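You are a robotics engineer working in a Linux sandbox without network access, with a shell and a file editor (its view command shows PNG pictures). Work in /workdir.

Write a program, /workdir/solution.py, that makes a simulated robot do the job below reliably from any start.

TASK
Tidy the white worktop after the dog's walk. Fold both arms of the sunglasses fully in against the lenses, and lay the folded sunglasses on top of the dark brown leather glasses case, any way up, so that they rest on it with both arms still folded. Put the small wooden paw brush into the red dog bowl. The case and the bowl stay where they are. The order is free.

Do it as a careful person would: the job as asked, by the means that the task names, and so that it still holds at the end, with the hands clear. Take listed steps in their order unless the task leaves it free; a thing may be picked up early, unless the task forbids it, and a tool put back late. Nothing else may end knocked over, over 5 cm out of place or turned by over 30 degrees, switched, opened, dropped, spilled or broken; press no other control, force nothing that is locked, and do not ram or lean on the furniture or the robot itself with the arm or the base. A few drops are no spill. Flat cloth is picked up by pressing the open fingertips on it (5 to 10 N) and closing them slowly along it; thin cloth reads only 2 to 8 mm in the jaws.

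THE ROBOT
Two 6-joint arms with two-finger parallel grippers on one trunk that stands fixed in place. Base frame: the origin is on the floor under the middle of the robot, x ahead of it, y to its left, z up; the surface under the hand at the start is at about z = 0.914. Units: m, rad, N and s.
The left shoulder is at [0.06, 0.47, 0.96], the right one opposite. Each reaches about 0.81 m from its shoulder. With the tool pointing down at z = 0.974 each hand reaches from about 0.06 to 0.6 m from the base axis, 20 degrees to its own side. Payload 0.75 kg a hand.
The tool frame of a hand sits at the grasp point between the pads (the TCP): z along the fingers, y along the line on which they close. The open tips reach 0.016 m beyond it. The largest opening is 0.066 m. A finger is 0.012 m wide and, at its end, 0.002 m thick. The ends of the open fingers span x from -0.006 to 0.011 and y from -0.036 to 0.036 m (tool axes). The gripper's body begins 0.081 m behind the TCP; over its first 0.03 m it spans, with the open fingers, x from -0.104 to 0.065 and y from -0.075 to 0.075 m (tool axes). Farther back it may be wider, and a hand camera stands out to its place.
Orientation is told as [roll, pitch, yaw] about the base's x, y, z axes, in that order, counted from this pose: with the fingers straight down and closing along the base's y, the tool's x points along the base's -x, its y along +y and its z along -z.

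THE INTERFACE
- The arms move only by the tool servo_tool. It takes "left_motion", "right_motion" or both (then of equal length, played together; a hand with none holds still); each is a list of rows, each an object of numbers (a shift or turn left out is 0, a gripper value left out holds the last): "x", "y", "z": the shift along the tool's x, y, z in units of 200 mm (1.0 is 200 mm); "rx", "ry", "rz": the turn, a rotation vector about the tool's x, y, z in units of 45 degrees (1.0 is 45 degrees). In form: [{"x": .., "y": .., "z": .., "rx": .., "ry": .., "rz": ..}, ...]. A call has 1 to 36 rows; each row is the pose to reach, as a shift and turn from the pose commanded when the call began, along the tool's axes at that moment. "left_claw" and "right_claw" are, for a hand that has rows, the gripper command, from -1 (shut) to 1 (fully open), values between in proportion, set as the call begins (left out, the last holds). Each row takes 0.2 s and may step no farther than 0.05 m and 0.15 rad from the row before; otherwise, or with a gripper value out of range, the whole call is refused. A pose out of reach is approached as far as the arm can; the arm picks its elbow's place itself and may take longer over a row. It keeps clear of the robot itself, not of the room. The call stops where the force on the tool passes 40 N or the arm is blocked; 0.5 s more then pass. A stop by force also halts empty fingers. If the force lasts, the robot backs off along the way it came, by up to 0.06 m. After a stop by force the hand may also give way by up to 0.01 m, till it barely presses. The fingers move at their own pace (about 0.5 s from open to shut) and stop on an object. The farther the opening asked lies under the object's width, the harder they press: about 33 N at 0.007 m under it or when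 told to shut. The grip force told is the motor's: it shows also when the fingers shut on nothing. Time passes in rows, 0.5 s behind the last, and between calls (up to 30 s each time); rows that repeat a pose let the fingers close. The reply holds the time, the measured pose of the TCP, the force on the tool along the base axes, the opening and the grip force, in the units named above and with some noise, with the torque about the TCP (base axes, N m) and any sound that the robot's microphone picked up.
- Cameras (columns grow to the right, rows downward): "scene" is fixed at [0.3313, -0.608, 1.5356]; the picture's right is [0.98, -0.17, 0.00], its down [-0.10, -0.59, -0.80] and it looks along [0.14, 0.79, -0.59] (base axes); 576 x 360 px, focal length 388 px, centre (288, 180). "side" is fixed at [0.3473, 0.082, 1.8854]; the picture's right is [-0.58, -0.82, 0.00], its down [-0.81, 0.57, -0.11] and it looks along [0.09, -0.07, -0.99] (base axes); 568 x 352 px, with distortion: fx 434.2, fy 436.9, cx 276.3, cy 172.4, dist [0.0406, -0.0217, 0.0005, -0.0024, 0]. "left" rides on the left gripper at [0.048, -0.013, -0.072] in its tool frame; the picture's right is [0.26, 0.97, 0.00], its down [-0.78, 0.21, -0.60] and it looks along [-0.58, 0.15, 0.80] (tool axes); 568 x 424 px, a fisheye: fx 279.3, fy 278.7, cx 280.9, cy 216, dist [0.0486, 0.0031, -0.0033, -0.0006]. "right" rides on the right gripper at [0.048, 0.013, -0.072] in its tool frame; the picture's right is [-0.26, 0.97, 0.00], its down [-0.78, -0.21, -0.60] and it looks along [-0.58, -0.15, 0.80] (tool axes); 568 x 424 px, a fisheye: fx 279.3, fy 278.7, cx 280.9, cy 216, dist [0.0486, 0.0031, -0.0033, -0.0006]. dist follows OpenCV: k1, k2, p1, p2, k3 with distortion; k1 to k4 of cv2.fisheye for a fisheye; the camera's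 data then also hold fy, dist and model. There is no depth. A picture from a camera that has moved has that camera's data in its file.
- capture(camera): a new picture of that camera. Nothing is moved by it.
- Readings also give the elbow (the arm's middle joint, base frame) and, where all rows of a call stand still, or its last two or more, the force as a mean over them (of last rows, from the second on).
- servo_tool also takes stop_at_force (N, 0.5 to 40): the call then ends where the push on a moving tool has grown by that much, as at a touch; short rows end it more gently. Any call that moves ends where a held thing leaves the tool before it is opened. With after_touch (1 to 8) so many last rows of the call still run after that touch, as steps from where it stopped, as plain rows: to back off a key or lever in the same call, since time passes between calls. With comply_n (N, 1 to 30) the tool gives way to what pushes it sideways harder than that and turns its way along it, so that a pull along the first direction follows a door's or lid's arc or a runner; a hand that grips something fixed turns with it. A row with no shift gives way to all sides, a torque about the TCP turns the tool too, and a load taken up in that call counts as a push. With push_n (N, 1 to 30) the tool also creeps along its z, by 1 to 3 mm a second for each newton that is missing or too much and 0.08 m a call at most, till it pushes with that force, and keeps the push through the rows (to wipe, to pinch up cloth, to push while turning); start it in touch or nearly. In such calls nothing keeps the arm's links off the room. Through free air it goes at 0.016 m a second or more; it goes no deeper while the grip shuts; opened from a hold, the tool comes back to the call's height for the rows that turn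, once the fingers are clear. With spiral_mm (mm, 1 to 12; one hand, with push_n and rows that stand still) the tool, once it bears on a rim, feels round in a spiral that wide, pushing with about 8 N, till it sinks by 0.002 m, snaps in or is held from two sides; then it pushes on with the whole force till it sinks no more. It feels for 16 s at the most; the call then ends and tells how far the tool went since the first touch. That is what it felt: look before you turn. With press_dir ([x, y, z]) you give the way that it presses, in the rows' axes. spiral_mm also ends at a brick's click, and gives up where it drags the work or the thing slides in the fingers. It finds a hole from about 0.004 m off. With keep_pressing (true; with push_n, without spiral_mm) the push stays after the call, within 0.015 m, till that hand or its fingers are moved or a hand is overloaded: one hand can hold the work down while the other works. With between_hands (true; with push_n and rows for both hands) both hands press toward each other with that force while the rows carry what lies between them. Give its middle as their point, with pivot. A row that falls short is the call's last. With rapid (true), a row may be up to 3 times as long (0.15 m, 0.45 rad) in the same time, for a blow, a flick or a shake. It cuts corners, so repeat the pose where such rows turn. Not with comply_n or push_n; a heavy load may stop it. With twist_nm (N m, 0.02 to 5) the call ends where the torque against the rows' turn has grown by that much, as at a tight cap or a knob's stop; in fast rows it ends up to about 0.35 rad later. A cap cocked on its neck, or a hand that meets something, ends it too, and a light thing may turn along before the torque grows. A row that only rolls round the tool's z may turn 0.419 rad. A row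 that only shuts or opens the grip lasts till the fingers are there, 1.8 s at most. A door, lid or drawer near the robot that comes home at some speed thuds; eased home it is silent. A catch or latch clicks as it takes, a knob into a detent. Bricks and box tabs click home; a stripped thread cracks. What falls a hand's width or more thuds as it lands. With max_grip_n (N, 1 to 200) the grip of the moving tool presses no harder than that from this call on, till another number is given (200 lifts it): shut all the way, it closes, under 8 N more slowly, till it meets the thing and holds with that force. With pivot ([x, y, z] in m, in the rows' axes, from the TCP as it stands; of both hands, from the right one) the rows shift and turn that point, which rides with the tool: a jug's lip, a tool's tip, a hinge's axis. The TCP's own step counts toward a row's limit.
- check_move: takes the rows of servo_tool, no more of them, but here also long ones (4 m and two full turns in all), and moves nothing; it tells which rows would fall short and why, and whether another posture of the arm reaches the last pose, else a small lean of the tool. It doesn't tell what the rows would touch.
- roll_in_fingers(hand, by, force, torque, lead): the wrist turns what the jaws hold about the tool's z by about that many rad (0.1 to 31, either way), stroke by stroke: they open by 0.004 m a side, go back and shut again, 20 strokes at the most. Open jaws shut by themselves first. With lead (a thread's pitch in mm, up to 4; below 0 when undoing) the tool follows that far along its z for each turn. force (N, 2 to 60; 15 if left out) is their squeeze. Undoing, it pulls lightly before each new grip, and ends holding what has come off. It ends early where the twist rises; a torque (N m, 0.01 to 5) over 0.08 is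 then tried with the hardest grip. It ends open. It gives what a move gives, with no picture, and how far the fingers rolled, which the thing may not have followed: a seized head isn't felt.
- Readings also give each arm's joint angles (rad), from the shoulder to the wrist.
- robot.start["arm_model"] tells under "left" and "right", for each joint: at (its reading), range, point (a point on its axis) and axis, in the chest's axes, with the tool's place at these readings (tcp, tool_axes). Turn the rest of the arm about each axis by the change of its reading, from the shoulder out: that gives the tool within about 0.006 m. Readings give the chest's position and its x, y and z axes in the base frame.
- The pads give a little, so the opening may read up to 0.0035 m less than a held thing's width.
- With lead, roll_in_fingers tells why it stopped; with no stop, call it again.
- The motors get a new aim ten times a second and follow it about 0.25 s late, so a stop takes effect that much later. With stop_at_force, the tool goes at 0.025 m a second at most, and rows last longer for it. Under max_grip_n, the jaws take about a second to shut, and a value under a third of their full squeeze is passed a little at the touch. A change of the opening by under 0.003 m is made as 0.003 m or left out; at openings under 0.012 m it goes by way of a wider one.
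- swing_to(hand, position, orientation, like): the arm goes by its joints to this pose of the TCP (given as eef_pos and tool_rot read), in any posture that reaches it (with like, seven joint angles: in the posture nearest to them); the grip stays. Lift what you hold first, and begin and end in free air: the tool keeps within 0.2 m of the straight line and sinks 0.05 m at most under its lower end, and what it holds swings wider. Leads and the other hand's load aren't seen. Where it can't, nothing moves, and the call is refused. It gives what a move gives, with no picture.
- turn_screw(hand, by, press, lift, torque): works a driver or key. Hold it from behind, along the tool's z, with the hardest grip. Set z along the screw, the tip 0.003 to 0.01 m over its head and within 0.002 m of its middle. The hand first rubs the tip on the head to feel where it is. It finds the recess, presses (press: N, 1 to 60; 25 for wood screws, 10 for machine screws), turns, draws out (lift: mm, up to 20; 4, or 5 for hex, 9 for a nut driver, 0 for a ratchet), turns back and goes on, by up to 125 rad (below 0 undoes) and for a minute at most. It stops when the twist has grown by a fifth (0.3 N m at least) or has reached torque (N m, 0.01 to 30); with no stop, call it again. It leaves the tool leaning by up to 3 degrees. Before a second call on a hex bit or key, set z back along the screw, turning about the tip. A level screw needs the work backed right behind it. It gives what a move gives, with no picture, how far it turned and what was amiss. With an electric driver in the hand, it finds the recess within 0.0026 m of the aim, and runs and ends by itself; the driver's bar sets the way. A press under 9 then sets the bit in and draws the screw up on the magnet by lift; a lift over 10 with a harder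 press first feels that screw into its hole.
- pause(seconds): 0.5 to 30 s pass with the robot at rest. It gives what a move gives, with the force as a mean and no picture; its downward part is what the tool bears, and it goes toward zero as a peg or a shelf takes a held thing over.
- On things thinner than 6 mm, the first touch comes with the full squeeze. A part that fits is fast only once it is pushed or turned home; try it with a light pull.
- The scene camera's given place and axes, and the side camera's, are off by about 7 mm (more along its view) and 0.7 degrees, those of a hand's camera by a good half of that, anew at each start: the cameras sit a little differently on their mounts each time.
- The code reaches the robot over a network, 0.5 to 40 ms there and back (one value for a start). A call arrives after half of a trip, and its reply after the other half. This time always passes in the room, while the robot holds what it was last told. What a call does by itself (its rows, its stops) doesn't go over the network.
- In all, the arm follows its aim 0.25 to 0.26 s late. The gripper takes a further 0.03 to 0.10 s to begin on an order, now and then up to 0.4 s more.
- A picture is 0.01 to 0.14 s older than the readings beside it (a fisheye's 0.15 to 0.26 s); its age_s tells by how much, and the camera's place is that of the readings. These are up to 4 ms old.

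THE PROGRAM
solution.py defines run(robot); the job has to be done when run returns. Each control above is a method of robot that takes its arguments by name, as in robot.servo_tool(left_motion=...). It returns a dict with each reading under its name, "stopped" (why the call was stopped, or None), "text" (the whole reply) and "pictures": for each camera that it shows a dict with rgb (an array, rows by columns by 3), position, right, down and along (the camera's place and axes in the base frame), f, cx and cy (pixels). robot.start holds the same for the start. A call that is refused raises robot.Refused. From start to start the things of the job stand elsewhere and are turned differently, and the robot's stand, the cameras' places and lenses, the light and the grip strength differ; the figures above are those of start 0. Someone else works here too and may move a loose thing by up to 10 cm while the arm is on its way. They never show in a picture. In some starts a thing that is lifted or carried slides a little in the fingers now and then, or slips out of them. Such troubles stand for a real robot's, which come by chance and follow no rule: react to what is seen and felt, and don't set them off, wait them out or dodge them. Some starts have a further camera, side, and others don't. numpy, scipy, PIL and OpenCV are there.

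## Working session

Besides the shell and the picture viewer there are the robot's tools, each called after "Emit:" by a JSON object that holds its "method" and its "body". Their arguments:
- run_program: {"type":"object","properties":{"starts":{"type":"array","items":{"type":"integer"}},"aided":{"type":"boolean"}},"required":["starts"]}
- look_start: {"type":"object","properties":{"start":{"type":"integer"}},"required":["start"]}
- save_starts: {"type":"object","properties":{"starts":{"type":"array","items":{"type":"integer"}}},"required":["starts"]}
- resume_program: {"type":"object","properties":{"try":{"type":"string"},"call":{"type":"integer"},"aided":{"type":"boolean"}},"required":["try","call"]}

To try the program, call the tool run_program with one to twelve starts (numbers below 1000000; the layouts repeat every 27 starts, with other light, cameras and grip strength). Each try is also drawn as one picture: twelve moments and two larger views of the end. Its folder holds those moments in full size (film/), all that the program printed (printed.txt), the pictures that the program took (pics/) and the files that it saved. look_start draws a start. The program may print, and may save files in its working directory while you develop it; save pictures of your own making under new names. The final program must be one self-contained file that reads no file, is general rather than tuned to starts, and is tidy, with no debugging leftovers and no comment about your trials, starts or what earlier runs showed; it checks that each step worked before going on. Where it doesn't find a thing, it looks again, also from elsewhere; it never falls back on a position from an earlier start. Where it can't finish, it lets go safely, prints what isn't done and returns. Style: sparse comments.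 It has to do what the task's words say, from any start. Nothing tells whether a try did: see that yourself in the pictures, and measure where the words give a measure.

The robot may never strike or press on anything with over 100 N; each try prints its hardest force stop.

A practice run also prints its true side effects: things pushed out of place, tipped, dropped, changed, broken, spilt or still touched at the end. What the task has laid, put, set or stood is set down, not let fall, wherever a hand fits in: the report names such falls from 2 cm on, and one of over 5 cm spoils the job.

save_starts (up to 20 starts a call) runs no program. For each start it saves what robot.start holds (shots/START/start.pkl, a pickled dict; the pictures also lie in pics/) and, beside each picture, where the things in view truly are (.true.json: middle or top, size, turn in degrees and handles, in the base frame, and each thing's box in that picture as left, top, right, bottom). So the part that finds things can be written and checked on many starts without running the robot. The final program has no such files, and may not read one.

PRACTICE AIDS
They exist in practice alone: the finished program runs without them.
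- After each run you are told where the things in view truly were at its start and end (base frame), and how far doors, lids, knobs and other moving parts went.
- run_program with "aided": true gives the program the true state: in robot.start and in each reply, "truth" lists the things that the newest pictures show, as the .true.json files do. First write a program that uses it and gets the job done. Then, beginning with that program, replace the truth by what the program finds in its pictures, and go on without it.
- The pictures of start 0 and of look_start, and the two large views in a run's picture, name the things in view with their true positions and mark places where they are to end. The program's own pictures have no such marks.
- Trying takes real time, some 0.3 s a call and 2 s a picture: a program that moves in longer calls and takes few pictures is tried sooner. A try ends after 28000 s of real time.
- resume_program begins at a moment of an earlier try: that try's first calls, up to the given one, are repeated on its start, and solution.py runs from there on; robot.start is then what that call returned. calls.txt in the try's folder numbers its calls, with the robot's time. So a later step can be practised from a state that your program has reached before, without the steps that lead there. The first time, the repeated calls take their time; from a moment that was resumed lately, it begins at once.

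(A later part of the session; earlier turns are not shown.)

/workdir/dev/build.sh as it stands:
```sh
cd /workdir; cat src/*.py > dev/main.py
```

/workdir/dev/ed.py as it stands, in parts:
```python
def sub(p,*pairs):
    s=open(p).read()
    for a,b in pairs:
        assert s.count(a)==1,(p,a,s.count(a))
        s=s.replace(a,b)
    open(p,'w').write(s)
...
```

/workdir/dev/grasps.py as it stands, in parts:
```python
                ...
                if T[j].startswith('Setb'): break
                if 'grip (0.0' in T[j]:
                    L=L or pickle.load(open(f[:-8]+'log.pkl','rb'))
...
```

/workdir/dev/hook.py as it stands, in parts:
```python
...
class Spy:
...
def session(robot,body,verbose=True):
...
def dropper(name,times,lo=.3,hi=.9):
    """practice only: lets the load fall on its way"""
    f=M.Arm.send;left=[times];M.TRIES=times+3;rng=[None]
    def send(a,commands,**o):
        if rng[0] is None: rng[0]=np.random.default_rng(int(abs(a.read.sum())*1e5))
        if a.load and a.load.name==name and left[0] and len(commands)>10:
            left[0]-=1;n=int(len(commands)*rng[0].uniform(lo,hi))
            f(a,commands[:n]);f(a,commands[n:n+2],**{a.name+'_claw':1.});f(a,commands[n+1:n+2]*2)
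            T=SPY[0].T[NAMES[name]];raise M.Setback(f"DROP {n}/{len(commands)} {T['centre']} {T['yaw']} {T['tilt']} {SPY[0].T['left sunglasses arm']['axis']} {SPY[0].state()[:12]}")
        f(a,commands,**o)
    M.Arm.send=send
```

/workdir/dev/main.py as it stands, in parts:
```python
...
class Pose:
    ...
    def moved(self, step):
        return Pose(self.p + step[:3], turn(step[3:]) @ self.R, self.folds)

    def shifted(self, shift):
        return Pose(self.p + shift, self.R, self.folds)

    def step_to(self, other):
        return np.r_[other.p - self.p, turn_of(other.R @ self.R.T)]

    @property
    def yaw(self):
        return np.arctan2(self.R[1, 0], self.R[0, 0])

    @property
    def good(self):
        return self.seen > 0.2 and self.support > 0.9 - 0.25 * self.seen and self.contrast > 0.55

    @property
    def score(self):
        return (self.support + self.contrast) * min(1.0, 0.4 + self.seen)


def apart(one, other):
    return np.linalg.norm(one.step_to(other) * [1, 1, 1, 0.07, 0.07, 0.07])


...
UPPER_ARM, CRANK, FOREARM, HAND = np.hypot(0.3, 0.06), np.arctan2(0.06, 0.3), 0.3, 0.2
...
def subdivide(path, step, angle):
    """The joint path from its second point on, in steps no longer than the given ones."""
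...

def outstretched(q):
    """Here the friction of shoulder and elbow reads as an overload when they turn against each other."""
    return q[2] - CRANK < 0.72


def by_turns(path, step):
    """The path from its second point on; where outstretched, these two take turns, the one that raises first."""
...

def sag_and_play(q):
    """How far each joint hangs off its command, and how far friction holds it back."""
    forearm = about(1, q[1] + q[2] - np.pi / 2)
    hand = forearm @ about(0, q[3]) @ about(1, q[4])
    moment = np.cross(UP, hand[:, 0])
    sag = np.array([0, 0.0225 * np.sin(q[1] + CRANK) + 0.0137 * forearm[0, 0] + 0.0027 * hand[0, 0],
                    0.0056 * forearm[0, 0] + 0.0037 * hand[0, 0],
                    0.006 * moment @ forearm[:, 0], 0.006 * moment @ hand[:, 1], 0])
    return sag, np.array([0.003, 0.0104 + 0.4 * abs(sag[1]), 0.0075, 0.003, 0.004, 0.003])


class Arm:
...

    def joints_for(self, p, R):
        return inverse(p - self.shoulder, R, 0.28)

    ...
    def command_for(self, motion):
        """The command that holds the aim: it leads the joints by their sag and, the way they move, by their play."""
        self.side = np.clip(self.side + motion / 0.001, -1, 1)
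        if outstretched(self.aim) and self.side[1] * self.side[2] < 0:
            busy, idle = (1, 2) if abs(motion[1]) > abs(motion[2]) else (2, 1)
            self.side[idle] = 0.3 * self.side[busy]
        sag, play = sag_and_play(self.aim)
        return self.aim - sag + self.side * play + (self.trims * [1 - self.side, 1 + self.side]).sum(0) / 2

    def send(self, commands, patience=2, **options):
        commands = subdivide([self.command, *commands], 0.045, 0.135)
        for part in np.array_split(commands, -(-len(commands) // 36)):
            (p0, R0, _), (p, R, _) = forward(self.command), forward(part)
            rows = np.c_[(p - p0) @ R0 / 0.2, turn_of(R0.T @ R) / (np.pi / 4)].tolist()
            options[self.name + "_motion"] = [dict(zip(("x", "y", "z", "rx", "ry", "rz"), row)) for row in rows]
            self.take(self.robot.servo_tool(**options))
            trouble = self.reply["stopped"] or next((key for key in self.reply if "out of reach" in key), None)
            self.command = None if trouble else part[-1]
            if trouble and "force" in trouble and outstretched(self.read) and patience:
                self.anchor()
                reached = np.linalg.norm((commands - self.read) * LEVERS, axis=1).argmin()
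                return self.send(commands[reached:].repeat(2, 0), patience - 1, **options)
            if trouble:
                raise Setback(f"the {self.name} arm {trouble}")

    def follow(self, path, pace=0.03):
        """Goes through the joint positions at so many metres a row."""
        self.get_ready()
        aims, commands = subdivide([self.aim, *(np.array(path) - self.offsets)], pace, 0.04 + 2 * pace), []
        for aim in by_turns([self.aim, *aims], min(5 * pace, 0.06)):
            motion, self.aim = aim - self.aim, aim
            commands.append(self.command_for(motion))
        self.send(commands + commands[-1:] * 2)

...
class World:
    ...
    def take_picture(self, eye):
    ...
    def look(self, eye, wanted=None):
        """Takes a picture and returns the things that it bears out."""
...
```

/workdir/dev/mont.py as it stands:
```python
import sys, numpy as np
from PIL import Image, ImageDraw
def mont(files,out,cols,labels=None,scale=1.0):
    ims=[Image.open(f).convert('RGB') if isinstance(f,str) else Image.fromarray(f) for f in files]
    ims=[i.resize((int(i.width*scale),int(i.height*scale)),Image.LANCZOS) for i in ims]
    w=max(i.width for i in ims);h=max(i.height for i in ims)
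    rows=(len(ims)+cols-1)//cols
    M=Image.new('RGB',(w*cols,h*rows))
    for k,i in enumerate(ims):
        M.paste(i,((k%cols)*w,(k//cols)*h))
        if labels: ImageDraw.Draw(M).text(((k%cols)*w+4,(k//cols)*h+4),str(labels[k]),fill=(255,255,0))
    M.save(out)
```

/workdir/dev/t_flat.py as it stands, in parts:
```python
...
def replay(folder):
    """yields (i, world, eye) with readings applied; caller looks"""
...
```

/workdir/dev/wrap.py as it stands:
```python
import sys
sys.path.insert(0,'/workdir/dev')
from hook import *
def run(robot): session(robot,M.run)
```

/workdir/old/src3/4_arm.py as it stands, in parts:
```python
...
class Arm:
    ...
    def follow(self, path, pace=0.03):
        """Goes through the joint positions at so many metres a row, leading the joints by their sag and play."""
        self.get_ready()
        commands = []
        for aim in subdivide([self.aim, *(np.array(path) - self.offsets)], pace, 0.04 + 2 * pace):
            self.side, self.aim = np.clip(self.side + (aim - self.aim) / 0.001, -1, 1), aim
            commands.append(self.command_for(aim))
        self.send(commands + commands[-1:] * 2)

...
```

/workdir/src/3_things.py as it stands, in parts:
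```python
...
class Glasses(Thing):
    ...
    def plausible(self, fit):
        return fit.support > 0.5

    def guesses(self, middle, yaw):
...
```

```bash
cd /workdir && head -24 runs/019_start10/full.txt; head -24 runs/019_start23/full.txt; tail -n +24 runs/019_start10/full.txt | tr '\n' ' ' | sed 's/the left arm stopped in//g; s/(left hand): the force on[ a-z]*//g; s/  */ /g' | fold -w 200
```

```text
hold [-33.  -0. -16.] [0. 0.] [-21.1  -4.2]
hold [-33.   0. -16.] [0. 0.] [-21.1  -4.2]
hold [-32.   0. -16.] [0. 0.] [-21.1  -4.2]
hold [-32.  -0. -15.] [0. 0.] [-21.1  -4.2]
hold [-33.  -1. -16.] [0. 0.] [-21.1  -4.2]
hold [-33.  -0. -17.] [ 0.6 -1.1] [-20.5  -5.4]
hold [-32.  -0. -16.] [0. 0.] [-20.5  -5.4]
hold [-32.  -0. -16.] [0. 0.] [-20.5  -5.4]
load (1, 1) [-11.  -1.  -2.] [12.2 19.4] [-8.3 14. ]
    the left arm stopped in row 3 (left hand): the force on the  0.44
load (-1, -1) [28. -1. 13.] [-10.9   2.1] [-19.2  16.1]
load (0.5, 0.5) [12.  0.  9.] [0.6 4.8] [-18.5  21. ]
load (-0.5, -0.5) [-7. -1. -5.] [-2.1 -5.1] [-20.6  15.9]
load (0.7, -0.7) [-33.  -1. -15.] [ 7.3 -8.4] [-13.4   7.5]
load (-0.7, 0.7) [-22.  -1. -13.] [  2.5 -22.5] [-10.9 -15. ]
load (0, 0) [-4. -0. -3.] [ 0.  14.3] [-10.9  -0.7]
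load (1, 1) [-21.  -0.  -7.] [-1.5 31.5] [-12.3  30.8]
load (-1, -1) [ -3.  -0. -11.] [  1.9 -19. ] [-10.5  11.8]
load (0.5, 0.5) [19. -1. 11.] [-2.1 23.4] [-12.6  35.2]
load (-0.5, -0.5) [-11.   0. -12.] [  0.1 -13. ] [-12.5  22.2]
load (0.7, -0.7) [-32.   0. -15.] [  0.5 -12.5] [-12.    9.7]
load (-0.7, 0.7) [35.  1. 14.] [ 0.3 10.9] [-11.7  20.6]
load (0, 0) [-4.  0. -6.] [ 1.3 -2.3] [-10.5  18.3]
fast 0.3
hold [-32.   1. -16.] [0. 0.] [-18.2  -7.9]
hold [-31.  -0. -16.] [0. 0.] [-18.2  -7.9]
hold [-32.   0. -16.] [0. 0.] [-18.2  -7.9]
hold [-32.   0. -16.] [0. 0.] [-18.2  -7.9]
hold [-32.   1. -16.] [0. 0.] [-18.2  -7.9]
hold [-32.   0. -15.] [0. 0.] [-18.2  -7.9]
hold [-32.   1. -15.] [0. 0.] [-18.2  -7.9]
hold [-31.   0. -15.] [0. 0.] [-18.2  -7.9]
load (1, 1) [ 6. -0.  8.] [ 9.  20.3] [-9.2 12.4]
load (-1, -1) [ 3. -1. -7.] [ 0.  -6.7] [-9.2  5.7]
load (0.5, 0.5) [12.  1. 10.] [-2.6  8.2] [-11.7  13.9]
load (-0.5, -0.5) [ 9. -1.  1.] [ 2.  -3.9] [-9.8  9.9]
load (0.7, -0.7) [-11.   0.  -4.] [-1.4  5.1] [-11.1  15. ]
load (-0.7, 0.7) [-4. -0. -6.] [ 0.9 -8.6] [-10.2   6.4]
load (0, 0) [16.  1. 10.] [-2.9 -1.1] [-13.1   5.3]
load (1, 1) [-5.  1.  2.] [12.3 -6.7] [-0.8 -1.4]
load (-1, -1) [36.  0. 14.] [-4.1 -7.9] [-4.9 -9.3]
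load (0.5, 0.5) [14.  0. 10.] [-0.3 21.9] [-5.2 12.6]
load (-0.5, -0.5) [ -7.  -1. -10.] [  0.3 -11.8] [-4.9  0.8]
load (0.7, -0.7) [-4.  1. -0.] [-0.3  2.7] [-5.2  3.6]
load (-0.7, 0.7) [35. -0. 14.] [-0.2  7.8] [-5.4 11.3]
load (0, 0) [-24.  -1. -13.] [  2.5 -26. ] [ -3.  -14.7]
fast 0.3
   F [32. -0. 12.]
fast 0.3 row 3 0.45 F [30. -0. 13.] fast 0.65 F [-34. -1. -16.] fast 0.3 F [33. 0. 12.] fast 0.65 F [-33. 1. -15.] fast 0.3 F [20. -1. 3.] fast 0.65 F [-33. -0. -15.] fast 0.3 row 3 0.41 F [29. -0. 12
.] fast 0.65 F [-33. 0. -15.] mid 0.3 row 3 0.36 F [-20. -0. -12.] mid 0.65 F [-32. -0. -15.] mid 0.3 F [ 3. -0. -6.] mid 0.65 F [-33. -1. -15.] mid 0.3 row 3 0.36 F [-14. 1. -8.] mid 0.65 F [-33. -1.
 -15.] mid 0.3 row 3 0.34 F [16. 0. 7.] mid 0.65 F [-33. -0. -15.] slow 0.3 row 5 0.31 F [22. -0. 11.] slow 0.65 F [-34. 1. -15.] slow 0.3 row 5 0.33 F [-18. 0. -10.] slow 0.65 F [-32. 0. -15.] slow 0
.3 row 5 0.31 F [25. 0. 12.] slow 0.65 F [-34. 0. -16.] slow 0.3 row 5 0.34 F [-19. -1. -12.] slow 0.65 F [-34. 0. -14.] st1 0.3 row 4 0.3 F [24. 0. 12.] st1 0.65 F [4. 1. 7.] st1 0.3 F [-6. -0. -3.] 
st1 0.65 F [-4. 0. 2.] st1 0.3 F [11. -0. 9.] st1 0.65 F [0. 1. 4.] st1 0.3 row 4 0.33 F [-21. -0. -14.] st1 0.65 F [-7. 1. -0.] st1b 0.3 row 4 0.29 F [17. -0. 8.] st1b 0.65 F [ 6. 1. 10.] st1b 0.3 F 
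[ 7. -0. 10.] st1b 0.65 F [-22. -1. -8.] st1b 0.3 F [ 7. -2. 9.] st1b 0.65 F [8. 1. 8.] st1b 0.3 F [ 9. 0. 10.] st1b 0.65 F [ 7. -0. 8.] st4 0.3 F [16. 0. 9.] st4 0.65 F [ 8. 0. 10.] st4 0.3 F [10. 0.
 9.] st4 0.65 F [-32. 1. -15.] st4 0.3 row 3 0.29 F [-17. -0. -12.] st4 0.65 F [-18. -1. -5.] st4 0.3 row 4 0.29 F [27. -0. 13.] st4 0.65 F [-21. 1. -8.] st4b 0.3 F [ 7. -0. 9.] st4b 0.65 F [ 7. -1. 9
.] st4b 0.3 row 4 0.29 F [-9. 0. -8.] st4b 0.65 F [-14. 1. -3.] st4b 0.3 row 12 0.38 F [-13. -0. -9.] st4b 0.65 F [-4. 1. 1.] st4b 0.3 row 11 0.4 F [-22. -0. -13.] st4b 0.65 F [-12. -1. -3.] st4c 0.3 
row 4 0.28 F [23. -1. 11.] st4c 0.65 F [-33. 0. -15.] st4c 0.3 row 3 0.33 F [21. -0. 7.] st4c 0.65 F [-12. 1. -2.] st4c 0.3 F [ 7. -0. 8.] st4c 0.65 F [-3. -0. 3.] st4c 0.3 row 4 0.31 F [-21. -0. -14.
] st4c 0.65 F [-22. -0. -8.] 
```

```bash
cd /workdir && cp dev/wrap.py solution.py && cat dev/ed.py && cat dev/t_flat.py | head -40
python - <<'EOF'
import re
p='/workdir/src/4_arm.py';s=open(p).read()
a=s.index('def outstretched(q):');b=s.index('def sag_and_play')
s=s[:a]+s[b:]
s=s.replace('''        if outstretched(self.aim) and self.side[1] * self.side[2] < 0:
            busy, idle = (1, 2) if abs(motion[1]) > abs(motion[2]) else (2, 1)
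            self.side[idle] = 0.3 * self.side[busy]
''','')
s=s.replace('''    def joints_for(self, p, R):''','''    @property
    def outstretched(self):
        """So nearly straight that the joints' friction alone can read as an overload."""
        return self.read[2] - CRANK < 0.72

    def joints_for(self, p, R):''')
s=s.replace('patience=2','patience=5').replace('outstretched(self.read)','self.outstretched').replace('commands[reached:].repeat(2, 0)','[*commands[reached + 1:], commands[-1]]')
s=s.replace('''        aims, commands = subdivide([self.aim, *(np.array(path) - self.offsets)], pace, 0.04 + 2 * pace), []
        for aim in by_turns([self.aim, *aims], min(5 * pace, 0.06)):
''','''        commands = []
        for aim in subdivide([self.aim, *(np.array(path) - self.offsets)], pace, 0.04 + 2 * pace):
''')
open(p,'w').write(s)
EOF
sh dev/build.sh; grep -n "outstretched\|by_turns" dev/main.py
```

```text
def sub(p,*pairs):
    s=open(p).read()
    for a,b in pairs:
        assert s.count(a)==1,(p,a,s.count(a))
        s=s.replace(a,b)
    open(p,'w').write(s)
def between(p,a,b,new):
    s=open(p).read();i=s.index(a);j=s.index(b,i) if b else len(s)
    open(p,'w').write(s[:i]+new+s[j:])
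import sys,pickle
sys.path.insert(0,'/workdir/dev')
from main import *
from mont import mont
def replay(folder):
    """yields (i, world, eye) with readings applied; caller looks"""
    L=pickle.load(open(f'/workdir/runs/{folder}/log.pkl','rb'))
    class R:
        start=L[0][2]
        def capture(s,camera): return s.cur
    r=R();w=World(r);w.T={}
    for i,(n,k,rep) in enumerate(L):
        for t in rep.get('truth',[]) or []: w.T[t['name']]=t
        if n=='capture':
            r.cur=rep;yield i,w,[e for e in w.arms+w.cameras if e.name in rep['pictures']][0]
        elif 'left_eef_pos' in rep:
            for a in w.arms: a.take(rep)
if __name__=='__main__':
  I=[];N=[]
  for i,w,e in replay('013_start6'):
    if i>72: break
    w.look(e)
    if i in(8,34,70,72):
        g=w.glasses.sighting;u,v=np.mgrid[-.04:.04:.0002,-.085:.085:.0002]
        px=w.picture.project(w.glasses.pose.outer(np.dstack([u,v,u*0+.0055])))
        im=np.dstack([sample(c,px) for c in cv2.split(w.picture.rgb)]);im=(im*1.6).clip(0,255).astype(np.uint8)
        im[::50]=im[::50]//2+[0,100,0];im[:,25::50]=im[:,25::50]//2+[0,100,0];I.append(im);N.append(f'{i} eye {w.glasses.pose.inner(w.picture.p).round(3)}')
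  mont(I,'dev/a.png',2,N)
745:    def outstretched(self):
801:            if trouble and "force" in trouble and self.outstretched and patience:
```

```bash
cd /workdir && cat > dev/t_plaus.py <<'EOF'
"""support of fits in the last picture before a grasp: with the right pose and with wrong ones"""
import sys,re,glob
sys.path.insert(0,'/workdir/dev')
from t_flat import *
rng=np.random.default_rng(0)
for f in sys.argv[1:]:
  f=f.split('/')[-1]
  lines=open(f'/workdir/runs/{f}/full.txt').read().splitlines();sel={};cur=None
  for a,b in zip(lines,lines[1:]):
    if 'PICK' in a: cur='glasses' if 'sungl' in a else 'brush'
    if cur and ' look ' in a and ('grip (0.0' in b or 'Setback' in b): sel[int(a.split()[0])]=cur;cur=None
  for i,w,e in replay(f):
    if i>max(sel): break
    if i in sel:
        t=getattr(w,sel[i]);pic=w.take_picture(e);k=t.pose
        fit=t.fit(pic,k,0.009,.05);out=[]
        for _ in range(40):
            a=rng.uniform(0,6.3);d=rng.uniform(.012,.06)
            g=k.moved(np.r_[d*np.cos(a),d*np.sin(a),0,0,0,rng.normal(0,.2)]);h=t.fit(pic,g,.009,.05)
            if apart(g,h)<.008: out.append((round(h.support,2),round(h.contrast,2),round(h.seen,2)))
        print(f,i,sel[i],f'sup {fit.support:.2f} con {fit.contrast:.2f} seen {fit.seen:.2f} apart {apart(fit,k)*1e3:.1f} | wrong',len(out),[tuple(map(float,o)) for o in sorted(out,key=lambda o:-o[sel[i]=="brush"])[:3]])
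    w.look(e,getattr(w,sel.get(i,'none'),None))
EOF
timeout 560 python dev/t_plaus.py runs/018_start{26,23,10,16,18,20} 2>&1 | tail -30
```

```text
018_start26 52 brush sup 1.00 con 0.91 seen 0.92 apart 2.6 | wrong 15 [(0.58, 0.6, 1.0), (0.0, 0.2, 0.42), (0.0, 0.15, 0.54)]
018_start26 89 glasses sup 0.49 con 1.00 seen 1.00 apart 3.4 | wrong 13 [(0.23, 0.7, 0.91), (0.21, 0.6, 0.37), (0.2, 0.55, 0.65)]
018_start26 112 glasses sup 0.63 con 1.14 seen 0.96 apart 1.3 | wrong 17 [(0.3, 0.55, 0.59), (0.2, 0.65, 0.81), (0.19, 0.57, 0.65)]
018_start23 57 brush sup 1.00 con 1.00 seen 1.00 apart 2.3 | wrong 21 [(0.0, 0.27, 0.69), (0.0, 0.14, 0.46), (0.0, 0.13, 1.0)]
018_start23 96 glasses sup 0.71 con 1.18 seen 0.98 apart 0.8 | wrong 16 [(0.38, 0.93, 0.94), (0.35, 0.94, 0.94), (0.31, 0.74, 0.94)]
018_start10 44 brush sup 1.00 con 0.96 seen 1.00 apart 1.2 | wrong 11 [(0.0, 0.1, 0.6), (0.0, 0.07, 0.9), (0.0, 0.04, 0.94)]
018_start10 82 brush sup 1.00 con 0.89 seen 0.96 apart 1.3 | wrong 12 [(0.0, 0.5, 0.62), (0.0, 0.39, 0.38), (0.0, 0.1, 0.85)]
018_start10 131 glasses sup 0.78 con 1.06 seen 0.96 apart 1.7 | wrong 14 [(0.25, 0.56, 0.93), (0.24, 0.81, 0.91), (0.23, 0.71, 0.7)]
018_start16 49 brush sup 0.98 con 0.96 seen 0.96 apart 1.8 | wrong 17 [(0.0, 0.33, 0.44), (0.0, 0.19, 0.44), (0.0, 0.11, 0.56)]
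018_start16 80 brush sup 1.00 con 1.00 seen 0.96 apart 0.7 | wrong 16 [(0.0, 0.18, 0.46), (0.0, 0.1, 0.83), (0.0, 0.07, 0.56)]
018_start16 113 glasses sup 0.85 con 1.20 seen 1.00 apart 0.3 | wrong 23 [(0.48, 0.67, 1.0), (0.34, 0.8, 0.91), (0.31, 0.68, 0.93)]
018_start18 42 brush sup 1.00 con 0.88 seen 0.90 apart 2.1 | wrong 18 [(0.0, 0.5, 0.17), (0.0, 0.06, 0.69), (0.0, 0.05, 0.81)]
018_start18 72 glasses sup 0.91 con 1.25 seen 1.00 apart 1.3 | wrong 19 [(0.31, 0.74, 0.7), (0.27, 0.7, 0.93), (0.23, 0.65, 0.94)]
018_start20 44 brush sup 1.00 con 1.00 seen 0.98 apart 0.6 | wrong 22 [(0.0, 0.1, 0.88), (0.0, 0.07, 0.62), (0.0, 0.06, 0.65)]
018_start20 75 glasses sup 0.93 con 1.24 seen 1.00 apart 1.1 | wrong 21 [(0.27, 0.74, 0.74), (0.2, 0.69, 0.89), (0.19, 0.76, 0.96)]
```

```bash
cd /workdir && python - <<'EOF'
import sys;sys.path.insert(0,'dev')
from ed import *
sub('src/3_things.py',('        return fit.support > 0.5\n','        return fit.support + fit.contrast > 1.3\n'))
sub('dev/hook.py',('def send(a,commands,**o):','def send(a,commands,*x,**o):'),('        f(a,commands,**o)\n','        f(a,commands,*x,**o)\n'))
EOF
sh dev/build.sh; cat > solution.py <<'EOF'
import sys
sys.path.insert(0,'/workdir/dev')
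from hook import *
def run(robot):
    dropper('sunglasses',2);dropper('paw brush',2);M.TRIES=7
    session(robot,M.run)
EOF
```

```text
(no output)
```

Emit:
{"method": "run_program", "body": {"starts": [3,8,12,14,25,37,47,49], "aided": true}}

```text
start 3: the program ran to its end; ended at 208 s after 120 calls; force stops 0; side effects: paw brush was dropped, not set down; paw brush was let fall 5 cm into its place; picture: runs/020_start3/film.png
truly, at the start (base frame, m): left sunglasses arm middle [0.454, 0.068, 0.997], turned to 0.0 degrees (shut 0.0, open 87.0); right sunglasses arm middle [0.447, -0.073, 0.997], turned to 0.0 degrees (shut 0.0, open 87.0); pair of sunglasses middle [0.448, -0.002, 0.917], turned -93.0 degrees; leather glasses case middle [0.367, 0.234, 0.93], turned 99.0 degrees; paw brush middle [0.525, 0.123, 0.931], turned -92.0 degrees; dog food bowl middle [0.552, 0.303, 0.941], turned -93.0 degrees; jar clasp middle [0.692, 0.182, 1.08], turned to 0.0 degrees (shut 0.0, open 75.0); snap hook middle [0.644, 0.164, 0.931], turned -125.0 degrees
truly, at the end (base frame, m): left sunglasses arm middle [0.37, 0.225, 0.958], turned to 87.0 degrees (shut 0.0, open 87.0); right sunglasses arm middle [0.37, 0.224, 0.965], turned to 81.8 degrees (shut 0.0, open 87.0); pair of sunglasses middle [0.369, 0.225, 0.95], turned -80.0 degrees; leather glasses case middle [0.367, 0.234, 0.93], turned 99.0 degrees; paw brush middle [0.56, 0.303, 0.941], turned -53.0 degrees; dog food bowl middle [0.553, 0.305, 0.941], turned -92.0 degrees; right drawer middle [0.517, -0.407, 0.741], slid to 0.0 (shut 0.0, open 0.42)
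truly, parts that move: left sunglasses arm turns from 0 (shut) to 87 (open) degrees: 0 at the start, 0 to 87 on the way, 87 at the end; right sunglasses arm turns from 0 (shut) to 87 (open) degrees: 0 at the start, 0 to 81.8 on the way, 81.8 at the end; jar clasp turns from 0 (shut) to 75 (open) degrees: 0 at the start, 0 to 0 on the way, 0 at the end; right drawer slides from 0 (shut) to 420 (open) mm: 0 at the start, 0 to 0 on the way, 0 at the end; left drawer slides from 0 (shut) to 420 (open) mm: 0 at the start, 0 to 0 on the way, 0 at the end; treat jar lid turns from 0 (shut) to 150 (open) degrees: -0 at the start, -0 to -0 on the way, -0 at the end; crate bolt slides from 0 (shut) to 43 (open) mm: 0 at the start, 0 to 0 on the way, 0 at the end
Setback: DROP 8/26 [0.534, 0.157, 0.931] -77.0 0 [1.0, -0.03, -0.02] l87.0 r81.8 
Setback: DROP 17/20 [0.56, 0.303, 0.941] -53.0 77 [1.0, -0.03, -0.02] l87.0 r81.8 
Setback: DROP 8/25 [0.458, 0.062, 0.917] -99.0 89 [0.99, -0.15, -0.02] l87.0 r81.8 
Setback: DROP 21/24 [0.369, 0.225, 0.95] -80.0 89 [0.99, 0.17, -0.02] l87.0 r81.8 
calls 120 sim 207.5 real 196

start 8: the program ran to its end; ended at 211 s after 128 calls; force stops 0; side effects: none; picture: runs/020_start8/film.png
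truly, at the start (base frame, m): left sunglasses arm middle [0.412, -0.149, 0.997], turned to 0.0 degrees (shut 0.0, open 87.0); right sunglasses arm middle [0.42, -0.29, 0.997], turned to 0.0 degrees (shut 0.0, open 87.0); pair of sunglasses middle [0.413, -0.22, 0.917], turned -87.0 degrees; leather glasses case middle [0.299, -0.062, 0.93], turned -109.0 degrees; paw brush middle [0.495, -0.099, 0.931], turned -47.0 degrees; dog food bowl middle [0.486, 0.095, 0.941], turned -87.0 degrees; velvet hanger middle [0.657, 0.446, 1.25], turned -177.0 degrees; velvet hanger middle [0.649, 0.572, 1.25], turned -177.0 degrees; dotted dog lead middle [0.62, -0.15, 0.93], its own corners [[0.578, -0.074, 0.915], [0.627, -0.196, 0.915], [0.626, -0.195, 0.945], [0.579, -0.074, 0.945]], 19% lying open; lead loop clamp middle [0.629, -0.195, 0.931], turned 67.0 degrees; jar clasp middle [0.638, -0.011, 1.08], turned to 0.0 degrees (shut 0.0, open 75.0); snap hook middle [0.592, -0.035, 0.931], turned -119.0 degrees
truly, at the end (base frame, m): left sunglasses arm middle [0.305, -0.056, 0.958], turned to 87.0 degrees (shut 0.0, open 87.0); right sunglasses arm middle [0.305, -0.057, 0.965], turned to 81.8 degrees (shut 0.0, open 87.0); pair of sunglasses middle [0.304, -0.056, 0.95], turned -106.0 degrees; leather glasses case middle [0.299, -0.062, 0.93], turned -109.0 degrees; paw brush middle [0.493, 0.099, 0.941], turned 108.0 degrees; dog food bowl middle [0.485, 0.095, 0.941], turned -87.0 degrees; crate bolt middle [0.27, -0.358, 0.641], slid to 0.0 (shut 0.0, open 0.043); velvet hanger middle [0.656, 0.446, 1.25], turned -177.0 degrees; velvet hanger middle [0.649, 0.572, 1.25], turned -177.0 degrees; right drawer middle [0.523, -0.615, 0.741], slid to 0.0 (shut 0.0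, open 0.42)
truly, parts that move: left sunglasses arm turns from 0 (shut) to 87 (open) degrees: 0 at the start, 0 to 87 on the way, 87 at the end; right sunglasses arm turns from 0 (shut) to 87 (open) degrees: 0 at the start, 0 to 82 on the way, 81.8 at the end; jar clasp turns from 0 (shut) to 75 (open) degrees: 0 at the start, 0 to 0 on the way, 0 at the end; crate bolt slides from 0 (shut) to 43 (open) mm: 0 at the start, 0 to 0 on the way, 0 at the end; right drawer slides from 0 (shut) to 420 (open) mm: 0 at the start, 0 to 0 on the way, 0 at the end; left drawer slides from 0 (shut) to 420 (open) mm: 0 at the start, 0 to 0 on the way, 0 at the end
Setback: DROP 16/22 [0.493, 0.099, 0.941] 108.0 180 [1.0, 0.07, -0.02] l87.0 r81.8 
   !! 66 stopped in row 6 (right hand): the held thing left the tool; the comma {}
Setback: the right arm stopped in row 6 (right hand): the held thing left the tool; the co
Setback: DROP 15/21 [0.382, -0.082, 0.917] -118.0 89 [0.88, -0.48, -0.02] l87.0 r81.8 
calls 128 sim 211.2 real 242

start 12: the program ran to its end; ended at 272 s after 149 calls; force stops 0; side effects: paw brush was dropped, not set down; paw brush was let fall 7 cm into its place; picture: runs/020_start12/film.png
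truly, at the start (base frame, m): left sunglasses arm middle [0.492, -0.007, 0.997], turned to 0.0 degrees (shut 0.0, open 87.0); right sunglasses arm middle [0.491, -0.148, 0.997], turned to 0.0 degrees (shut 0.0, open 87.0); pair of sunglasses middle [0.489, -0.078, 0.917], turned -90.0 degrees; leather glasses case middle [0.37, 0.107, 0.93], turned -119.0 degrees; paw brush middle [0.578, -0.042, 0.931], turned -77.0 degrees; dog food bowl middle [0.582, 0.232, 0.941], turned -90.0 degrees
truly, at the end (base frame, m): left sunglasses arm middle [0.377, 0.114, 0.958], turned to 87.0 degrees (shut 0.0, open 87.0); right sunglasses arm middle [0.376, 0.114, 0.965], turned to 81.8 degrees (shut 0.0, open 87.0); pair of sunglasses middle [0.376, 0.115, 0.95], turned -120.0 degrees; leather glasses case middle [0.37, 0.107, 0.93], turned -119.0 degrees; paw brush middle [0.573, 0.221, 0.941], turned -22.0 degrees; dog food bowl middle [0.581, 0.232, 0.941], turned -91.0 degrees; right drawer middle [0.573, -0.479, 0.741], slid to 0.0 (shut 0.0, open 0.42)
truly, parts that move: left sunglasses arm turns from 0 (shut) to 87 (open) degrees: 0 at the start, 0 to 87 on the way, 87 at the end; right sunglasses arm turns from 0 (shut) to 87 (open) degrees: 0 at the start, 0 to 81.8 on the way, 81.8 at the end; right drawer slides from 0 (shut) to 420 (open) mm: 0 at the start, 0 to 0 on the way, 0 at the end; left drawer slides from 0 (shut) to 420 (open) mm: 0 at the start, 0 to 0 on the way, 0 at the end; jar clasp turns from 0 (shut) to 75 (open) degrees: 0 at the start, 0 to 0 on the way, 0 at the end; crate bolt slides from 0 (shut) to 43 (open) mm: 0 at the start, 0 to 0 on the way, 0 at the end; treat jar lid turns from 0 (shut) to 150 (open) degrees: -0 at the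 start, -0 to -0 on the way, -0 at the end
Setback: DROP 7/25 [0.6, 0.029, 0.931] -17.0 0 [1.0, -0.03, -0.02] l87.0 r81.6 
Setback: DROP 18/22 [0.573, 0.221, 0.941] -22.0 0 [1.0, -0.03, -0.02] l87.0 r81.6 
Setback: DROP 8/28 [0.48, -0.034, 0.917] -87.0 89 [1.0, 0.05, -0.02] l87.0 r81.1 
   !! 112 stopped in row 17 (right hand): the held thing left the tool; the comm {}
Setback: the right arm stopped in row 17 (right hand): the held thing left the tool; the c
calls 149 sim 271.6 real 264

start 14: the program ran to its end; ended at 542 s after 268 calls; force stops 0; side effects: paw brush was dropped, not set down; paw brush was let fall 7 cm into its place; picture: runs/020_start14/film.png
truly, at the start (base frame, m): left sunglasses arm middle [0.512, -0.051, 0.997], turned to 0.0 degrees (shut 0.0, open 87.0); right sunglasses arm middle [0.519, -0.192, 0.997], turned to 0.0 degrees (shut 0.0, open 87.0); pair of sunglasses middle [0.513, -0.121, 0.917], turned -87.0 degrees; leather glasses case middle [0.395, 0.077, 0.93], turned -5.0 degrees; paw brush middle [0.581, 0.012, 0.931], turned 101.0 degrees; dog food bowl middle [0.486, 0.259, 0.941], turned 10.0 degrees
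truly, at the end (base frame, m): left sunglasses arm middle [0.582, -0.051, 0.942], turned to 85.0 degrees (shut 0.0, open 87.0); right sunglasses arm middle [0.536, -0.051, 0.942], turned to 48.1 degrees (shut 0.0, open 87.0); pair of sunglasses middle [0.592, -0.047, 0.943], turned 112.0 degrees; leather glasses case middle [0.395, 0.076, 0.93], turned -5.0 degrees; paw brush middle [0.475, 0.271, 0.941], turned -138.0 degrees; dog food bowl middle [0.486, 0.259, 0.941], turned 10.0 degrees
truly, parts that move: left sunglasses arm turns from 0 (shut) to 87 (open) degrees: 0 at the start, 0 to 87 on the way, 85 at the end; right sunglasses arm turns from 0 (shut) to 87 (open) degrees: 0 at the start, 0 to 81.9 on the way, 48.1 at the end; left drawer slides from 0 (shut) to 420 (open) mm: 0 at the start, 0 to 0 on the way, 0 at the end; jar clasp turns from 0 (shut) to 75 (open) degrees: 0 at the start, 0 to 0 on the way, 0 at the end; crate bolt slides from 0 (shut) to 43 (open) mm: 0 at the start, 0 to 0 on the way, 0 at the end; right drawer slides from 0 (shut) to 420 (open) mm: 0 at the start, 0 to 0 on the way, 0 at the end; treat jar lid turns from 0 (shut) to 150 (open) degrees: -0 at the start, -0 to -0 on the way, -0 at the end
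Setback: DROP 19/27 [0.475, 0.271, 0.941] -138.0 180 [1.0, 0.05, -0.02] l87.0 r81.8 
   !! 63 stopped in row 6 (right hand): the held thing left the tool; the comma {}
Setback: the right arm stopped in row 6 (right hand): the held thing left the tool; the co
   !! 84 stopped in row 5 (right hand): the held thing left the tool; the comma {}
Setback: the right arm stopped in row 5 (right hand): the held thing left the tool; the co
Setback: DROP 31/44 [0.503, 0.007, 0.944] 158.0 1 [-0.01, 0.01, -1.0] l86.0 r49.3 
Setback: no clear view of the sunglasses
Not done: folding the sunglasses
Not done: laying the sunglasses on the case
calls 268 sim 541.6 real 509

start 25: the program ran to its end; ended at 313 s after 183 calls; force stops 0; side effects: none; picture: runs/020_start25/film.png
truly, at the start (base frame, m): left sunglasses arm middle [0.413, 0.04, 0.997], turned to 0.0 degrees (shut 0.0, open 87.0); right sunglasses arm middle [0.41, -0.101, 0.997], turned to 0.0 degrees (shut 0.0, open 87.0); pair of sunglasses middle [0.409, -0.03, 0.917], turned -91.0 degrees; leather glasses case middle [0.305, 0.11, 0.93], turned -100.0 degrees; paw brush middle [0.464, 0.115, 0.931], turned 173.0 degrees; dog food bowl middle [0.507, 0.277, 0.941], turned -91.0 degrees; jar clasp middle [0.649, 0.159, 1.08], turned to 0.0 degrees (shut 0.0, open 75.0); lead loop clamp middle [0.626, -0.024, 0.931], turned 62.0 degrees; snap hook middle [0.602, 0.14, 0.931], turned -123.0 degrees; dotted dog lead middle [0.621, 0.023, 0.93], its own corners [[0.585, 0.101, 0.915], [0.624, -0.023, 0.915], [0.623, -0.023, 0.945], [0.585, 0.102, 0.945]], 19% lying open; treat jar lid middle [0.678, 0.186, 1.131], turned to -0.0 degrees (shut 0.0, open 150.0); dog biscuit middle [0.661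, 0.191, 1.021], turned -40.0 degrees; dog biscuit middle [0.656, 0.203, 0.998], turned 81.0 degrees
truly, at the end (base frame, m): left sunglasses arm middle [0.304, 0.119, 0.958], turned to 87.0 degrees (shut 0.0, open 87.0); right sunglasses arm middle [0.304, 0.118, 0.965], turned to 81.8 degrees (shut 0.0, open 87.0); pair of sunglasses middle [0.303, 0.119, 0.95], turned -102.0 degrees; leather glasses case middle [0.302, 0.112, 0.93], turned -101.0 degrees; paw brush middle [0.513, 0.289, 0.942], turned 159.0 degrees; dog food bowl middle [0.507, 0.278, 0.941], turned -91.0 degrees; right drawer middle [0.486, -0.433, 0.741], slid to 0.0 (shut 0.0, open 0.42)
truly, parts that move: left sunglasses arm turns from 0 (shut) to 87 (open) degrees: 0 at the start, 0 to 87 on the way, 87 at the end; right sunglasses arm turns from 0 (shut) to 87 (open) degrees: 0 at the start, 0 to 81.8 on the way, 81.8 at the end; jar clasp turns from 0 (shut) to 75 (open) degrees: 0 at the start, 0 to 0 on the way, 0 at the end; treat jar lid turns from 0 (shut) to 150 (open) degrees: -0 at the start, -0 to -0 on the way, -0 at the end; right drawer slides from 0 (shut) to 420 (open) mm: 0 at the start, 0 to 0 on the way, 0 at the end; left drawer slides from 0 (shut) to 420 (open) mm: 0 at the start, 0 to 0 on the way, 0 at the end; crate bolt slides from 0 (shut) to 43 (open) mm: 0 at the start, 0 to 0 on the way, 0 at the end
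   !! 43 stopped in row 5 (left hand): the held thing left the tool; the comman {}
Setback: the left arm stopped in row 5 (left hand): the held thing left the tool; the comm
Setback: DROP 14/24 [0.477, 0.224, 0.986] 133.0 2 [1.0, -0.04, -0.02] l87.0 r81.8 
   !! 94 None {'heard': 'thud'}
Setback: DROP 13/21 [0.373, 0.081, 0.917] -95.0 89 [1.0, -0.09, -0.02] l87.0 r81.8 
Setback: DROP 8/14 [0.384, 0.101, 0.917] -105.0 89 [0.96, -0.26, -0.02] l87.0 r81.8 
   !! 143 stopped in row 5 (left hand): the held thing left the tool; the comman {}
Setback: the left arm stopped in row 5 (left hand): the held thing left the tool; the comm
calls 183 sim 313.0 real 305

start 37: the program ran to its end; ended at 153 s after 75 calls; force stops 0; side effects: paw brush was dropped, not set down; paw brush was let fall 7 cm into its place; picture: runs/020_start37/film.png
truly, at the start (base frame, m): left sunglasses arm middle [0.494, -0.032, 0.997], turned to 0.0 degrees (shut 0.0, open 87.0); right sunglasses arm middle [0.483, -0.173, 0.997], turned to 0.0 degrees (shut 0.0, open 87.0); pair of sunglasses middle [0.486, -0.102, 0.917], turned -95.0 degrees; leather glasses case middle [0.417, 0.12, 0.93], turned 68.0 degrees; paw brush middle [0.569, 0.015, 0.931], turned 82.0 degrees; dog food bowl middle [0.6, 0.2, 0.941], turned -95.0 degrees
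truly, at the end (base frame, m): left sunglasses arm middle [0.417, 0.125, 0.958], turned to 87.0 degrees (shut 0.0, open 87.0); right sunglasses arm middle [0.417, 0.124, 0.965], turned to 81.8 degrees (shut 0.0, open 87.0); pair of sunglasses middle [0.416, 0.124, 0.95], turned -95.0 degrees; leather glasses case middle [0.417, 0.12, 0.93], turned 68.0 degrees; paw brush middle [0.596, 0.189, 0.941], turned 144.0 degrees; dog food bowl middle [0.601, 0.2, 0.941], turned -95.0 degrees; right drawer middle [0.54, -0.509, 0.741], slid to 0.0 (shut 0.0, open 0.42)
truly, parts that move: left sunglasses arm turns from 0 (shut) to 87 (open) degrees: 0 at the start, 0 to 87 on the way, 87 at the end; right sunglasses arm turns from 0 (shut) to 87 (open) degrees: 0 at the start, 0 to 81.8 on the way, 81.8 at the end; right drawer slides from 0 (shut) to 420 (open) mm: 0 at the start, 0 to 0 on the way, 0 at the end; left drawer slides from 0 (shut) to 420 (open) mm: 0 at the start, 0 to 0 on the way, 0 at the end; jar clasp turns from 0 (shut) to 75 (open) degrees: 0 at the start, 0 to 0 on the way, 0 at the end; crate bolt slides from 0 (shut) to 43 (open) mm: 0 at the start, 0 to 0 on the way, 0 at the end
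Setback: DROP 17/21 [0.596, 0.189, 0.941] 144.0 77 [1.0, -0.09, -0.02] l87.0 r81.8 
Setback: DROP 23/28 [0.416, 0.124, 0.95] -95.0 88 [1.0, -0.09, -0.03] l87.0 r81.8 
calls 75 sim 153.0 real 143

start 47: the program ran to its end; ended at 281 s after 150 calls; force stops 0; side effects: paw brush was dropped, not set down; paw brush was let fall 5 cm into its place; picture: runs/020_start47/film.png
truly, at the start (base frame, m): left sunglasses arm middle [0.468, -0.029, 0.997], turned to 0.0 degrees (shut 0.0, open 87.0); right sunglasses arm middle [0.464, -0.171, 0.997], turned to 0.0 degrees (shut 0.0, open 87.0); pair of sunglasses middle [0.463, -0.1, 0.917], turned -92.0 degrees; leather glasses case middle [0.348, 0.031, 0.93], turned -88.0 degrees; paw brush middle [0.503, 0.019, 0.931], turned 177.0 degrees; dog food bowl middle [0.451, 0.258, 0.941], turned 104.0 degrees; jar clasp middle [0.704, 0.089, 1.08], turned to 0.0 degrees (shut 0.0, open 75.0); snap hook middle [0.657, 0.069, 0.931], turned -124.0 degrees; lead loop clamp middle [0.681, -0.094, 0.931], turned 62.0 degrees
truly, at the end (base frame, m): left sunglasses arm middle [0.346, 0.039, 0.958], turned to 87.0 degrees (shut 0.0, open 87.0); right sunglasses arm middle [0.346, 0.039, 0.965], turned to 81.8 degrees (shut 0.0, open 87.0); pair of sunglasses middle [0.345, 0.039, 0.95], turned -89.0 degrees; leather glasses case middle [0.344, 0.031, 0.93], turned -88.0 degrees; paw brush middle [0.453, 0.267, 0.941], turned 143.0 degrees; dog food bowl middle [0.451, 0.257, 0.941], turned 104.0 degrees; right drawer middle [0.539, -0.503, 0.741], slid to 0.0 (shut 0.0, open 0.42)
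truly, parts that move: left sunglasses arm turns from 0 (shut) to 87 (open) degrees: 0 at the start, 0 to 87 on the way, 87 at the end; right sunglasses arm turns from 0 (shut) to 87 (open) degrees: 0 at the start, 0 to 81.8 on the way, 81.8 at the end; jar clasp turns from 0 (shut) to 75 (open) degrees: 0 at the start, 0 to 0 on the way, 0 at the end; right drawer slides from 0 (shut) to 420 (open) mm: 0 at the start, 0 to 0 on the way, 0 at the end; left drawer slides from 0 (shut) to 420 (open) mm: 0 at the start, 0 to 0 on the way, 0 at the end; crate bolt slides from 0 (shut) to 43 (open) mm: 0 at the start, 0 to 0 on the way, 0 at the end
Setback: an arm of the sunglasses did not fold
Setback: DROP 17/25 [0.453, 0.267, 0.941] 143.0 77 [0.78, -0.63, -0.02] l87.0 r81.7 
Setback: DROP 15/23 [0.408, 0.006, 0.931] -88.0 59 [0.86, 0.03, -0.51] l87.0 r81.8 
Setback: DROP 5/15 [0.423, 0.012, 0.917] -88.0 89 [1.0, 0.03, -0.02] l87.0 r81.8 
calls 150 sim 280.2 real 281

start 49: the program ran to its end; ended at 350 s after 198 calls; force stops 0; side effects: none; picture: runs/020_start49/film.png
truly, at the start (base frame, m): left sunglasses arm middle [0.442, -0.12, 0.997], turned to 0.0 degrees (shut 0.0, open 87.0); right sunglasses arm middle [0.454, -0.261, 0.997], turned to 0.0 degrees (shut 0.0, open 87.0); pair of sunglasses middle [0.446, -0.191, 0.917], turned -85.0 degrees; leather glasses case middle [0.372, -0.057, 0.93], turned 5.0 degrees; paw brush middle [0.501, -0.071, 0.931], turned 95.0 degrees; dog food bowl middle [0.381, 0.125, 0.941], turned -111.0 degrees; velvet hanger middle [0.665, 0.483, 1.25], turned -175.0 degrees; velvet hanger middle [0.654, 0.608, 1.25], turned -175.0 degrees
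truly, at the end (base frame, m): left sunglasses arm middle [0.368, -0.051, 0.958], turned to 87.0 degrees (shut 0.0, open 87.0); right sunglasses arm middle [0.367, -0.052, 0.965], turned to 81.8 degrees (shut 0.0, open 87.0); pair of sunglasses middle [0.368, -0.05, 0.95], turned -176.0 degrees; leather glasses case middle [0.372, -0.053, 0.93], turned 4.0 degrees; paw brush middle [0.374, 0.119, 0.942], turned 137.0 degrees; dog food bowl middle [0.381, 0.125, 0.941], turned -111.0 degrees; crate bolt middle [0.307, -0.334, 0.641], slid to 0.0 (shut 0.0, open 0.043); right drawer middle [0.569, -0.582, 0.741], slid to 0.0 (shut 0.0, open 0.42)
truly, parts that move: left sunglasses arm turns from 0 (shut) to 87 (open) degrees: 0 at the start, 0 to 87 on the way, 87 at the end; right sunglasses arm turns from 0 (shut) to 87 (open) degrees: 0 at the start, 0 to 81.8 on the way, 81.8 at the end; crate bolt slides from 0 (shut) to 43 (open) mm: 0 at the start, 0 to 0 on the way, 0 at the end; right drawer slides from 0 (shut) to 420 (open) mm: 0 at the start, 0 to 0 on the way, 0 at the end; left drawer slides from 0 (shut) to 420 (open) mm: 0 at the start, 0 to 0 on the way, 0 at the end; jar clasp turns from 0 (shut) to 75 (open) degrees: 0 at the start, 0 to 0 on the way, 0 at the end; treat jar lid turns from 0 (shut) to 150 (open) degrees: -0 at the start, -0 to -0 on the way, -0 at the end
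   !! 42 stopped in row 4 (right hand): the held thing left the tool; the comma {}
Setback: the right arm stopped in row 4 (right hand): the held thing left the tool; the co
Setback: DROP 10/28 [0.488, -0.041, 0.931] 89.0 77 [0.99, 0.11, -0.02] l87.0 r81.7 
Setback: DROP 22/32 [0.39, -0.11, 0.932] -175.0 56 [0.08, -0.82, -0.57] l87.0 r81.8 
Setback: DROP 6/18 [0.396, -0.136, 0.917] -170.0 89 [0.17, -0.98, -0.02] l87.0 r81.8 
calls 198 sim 350.0 real 343
```

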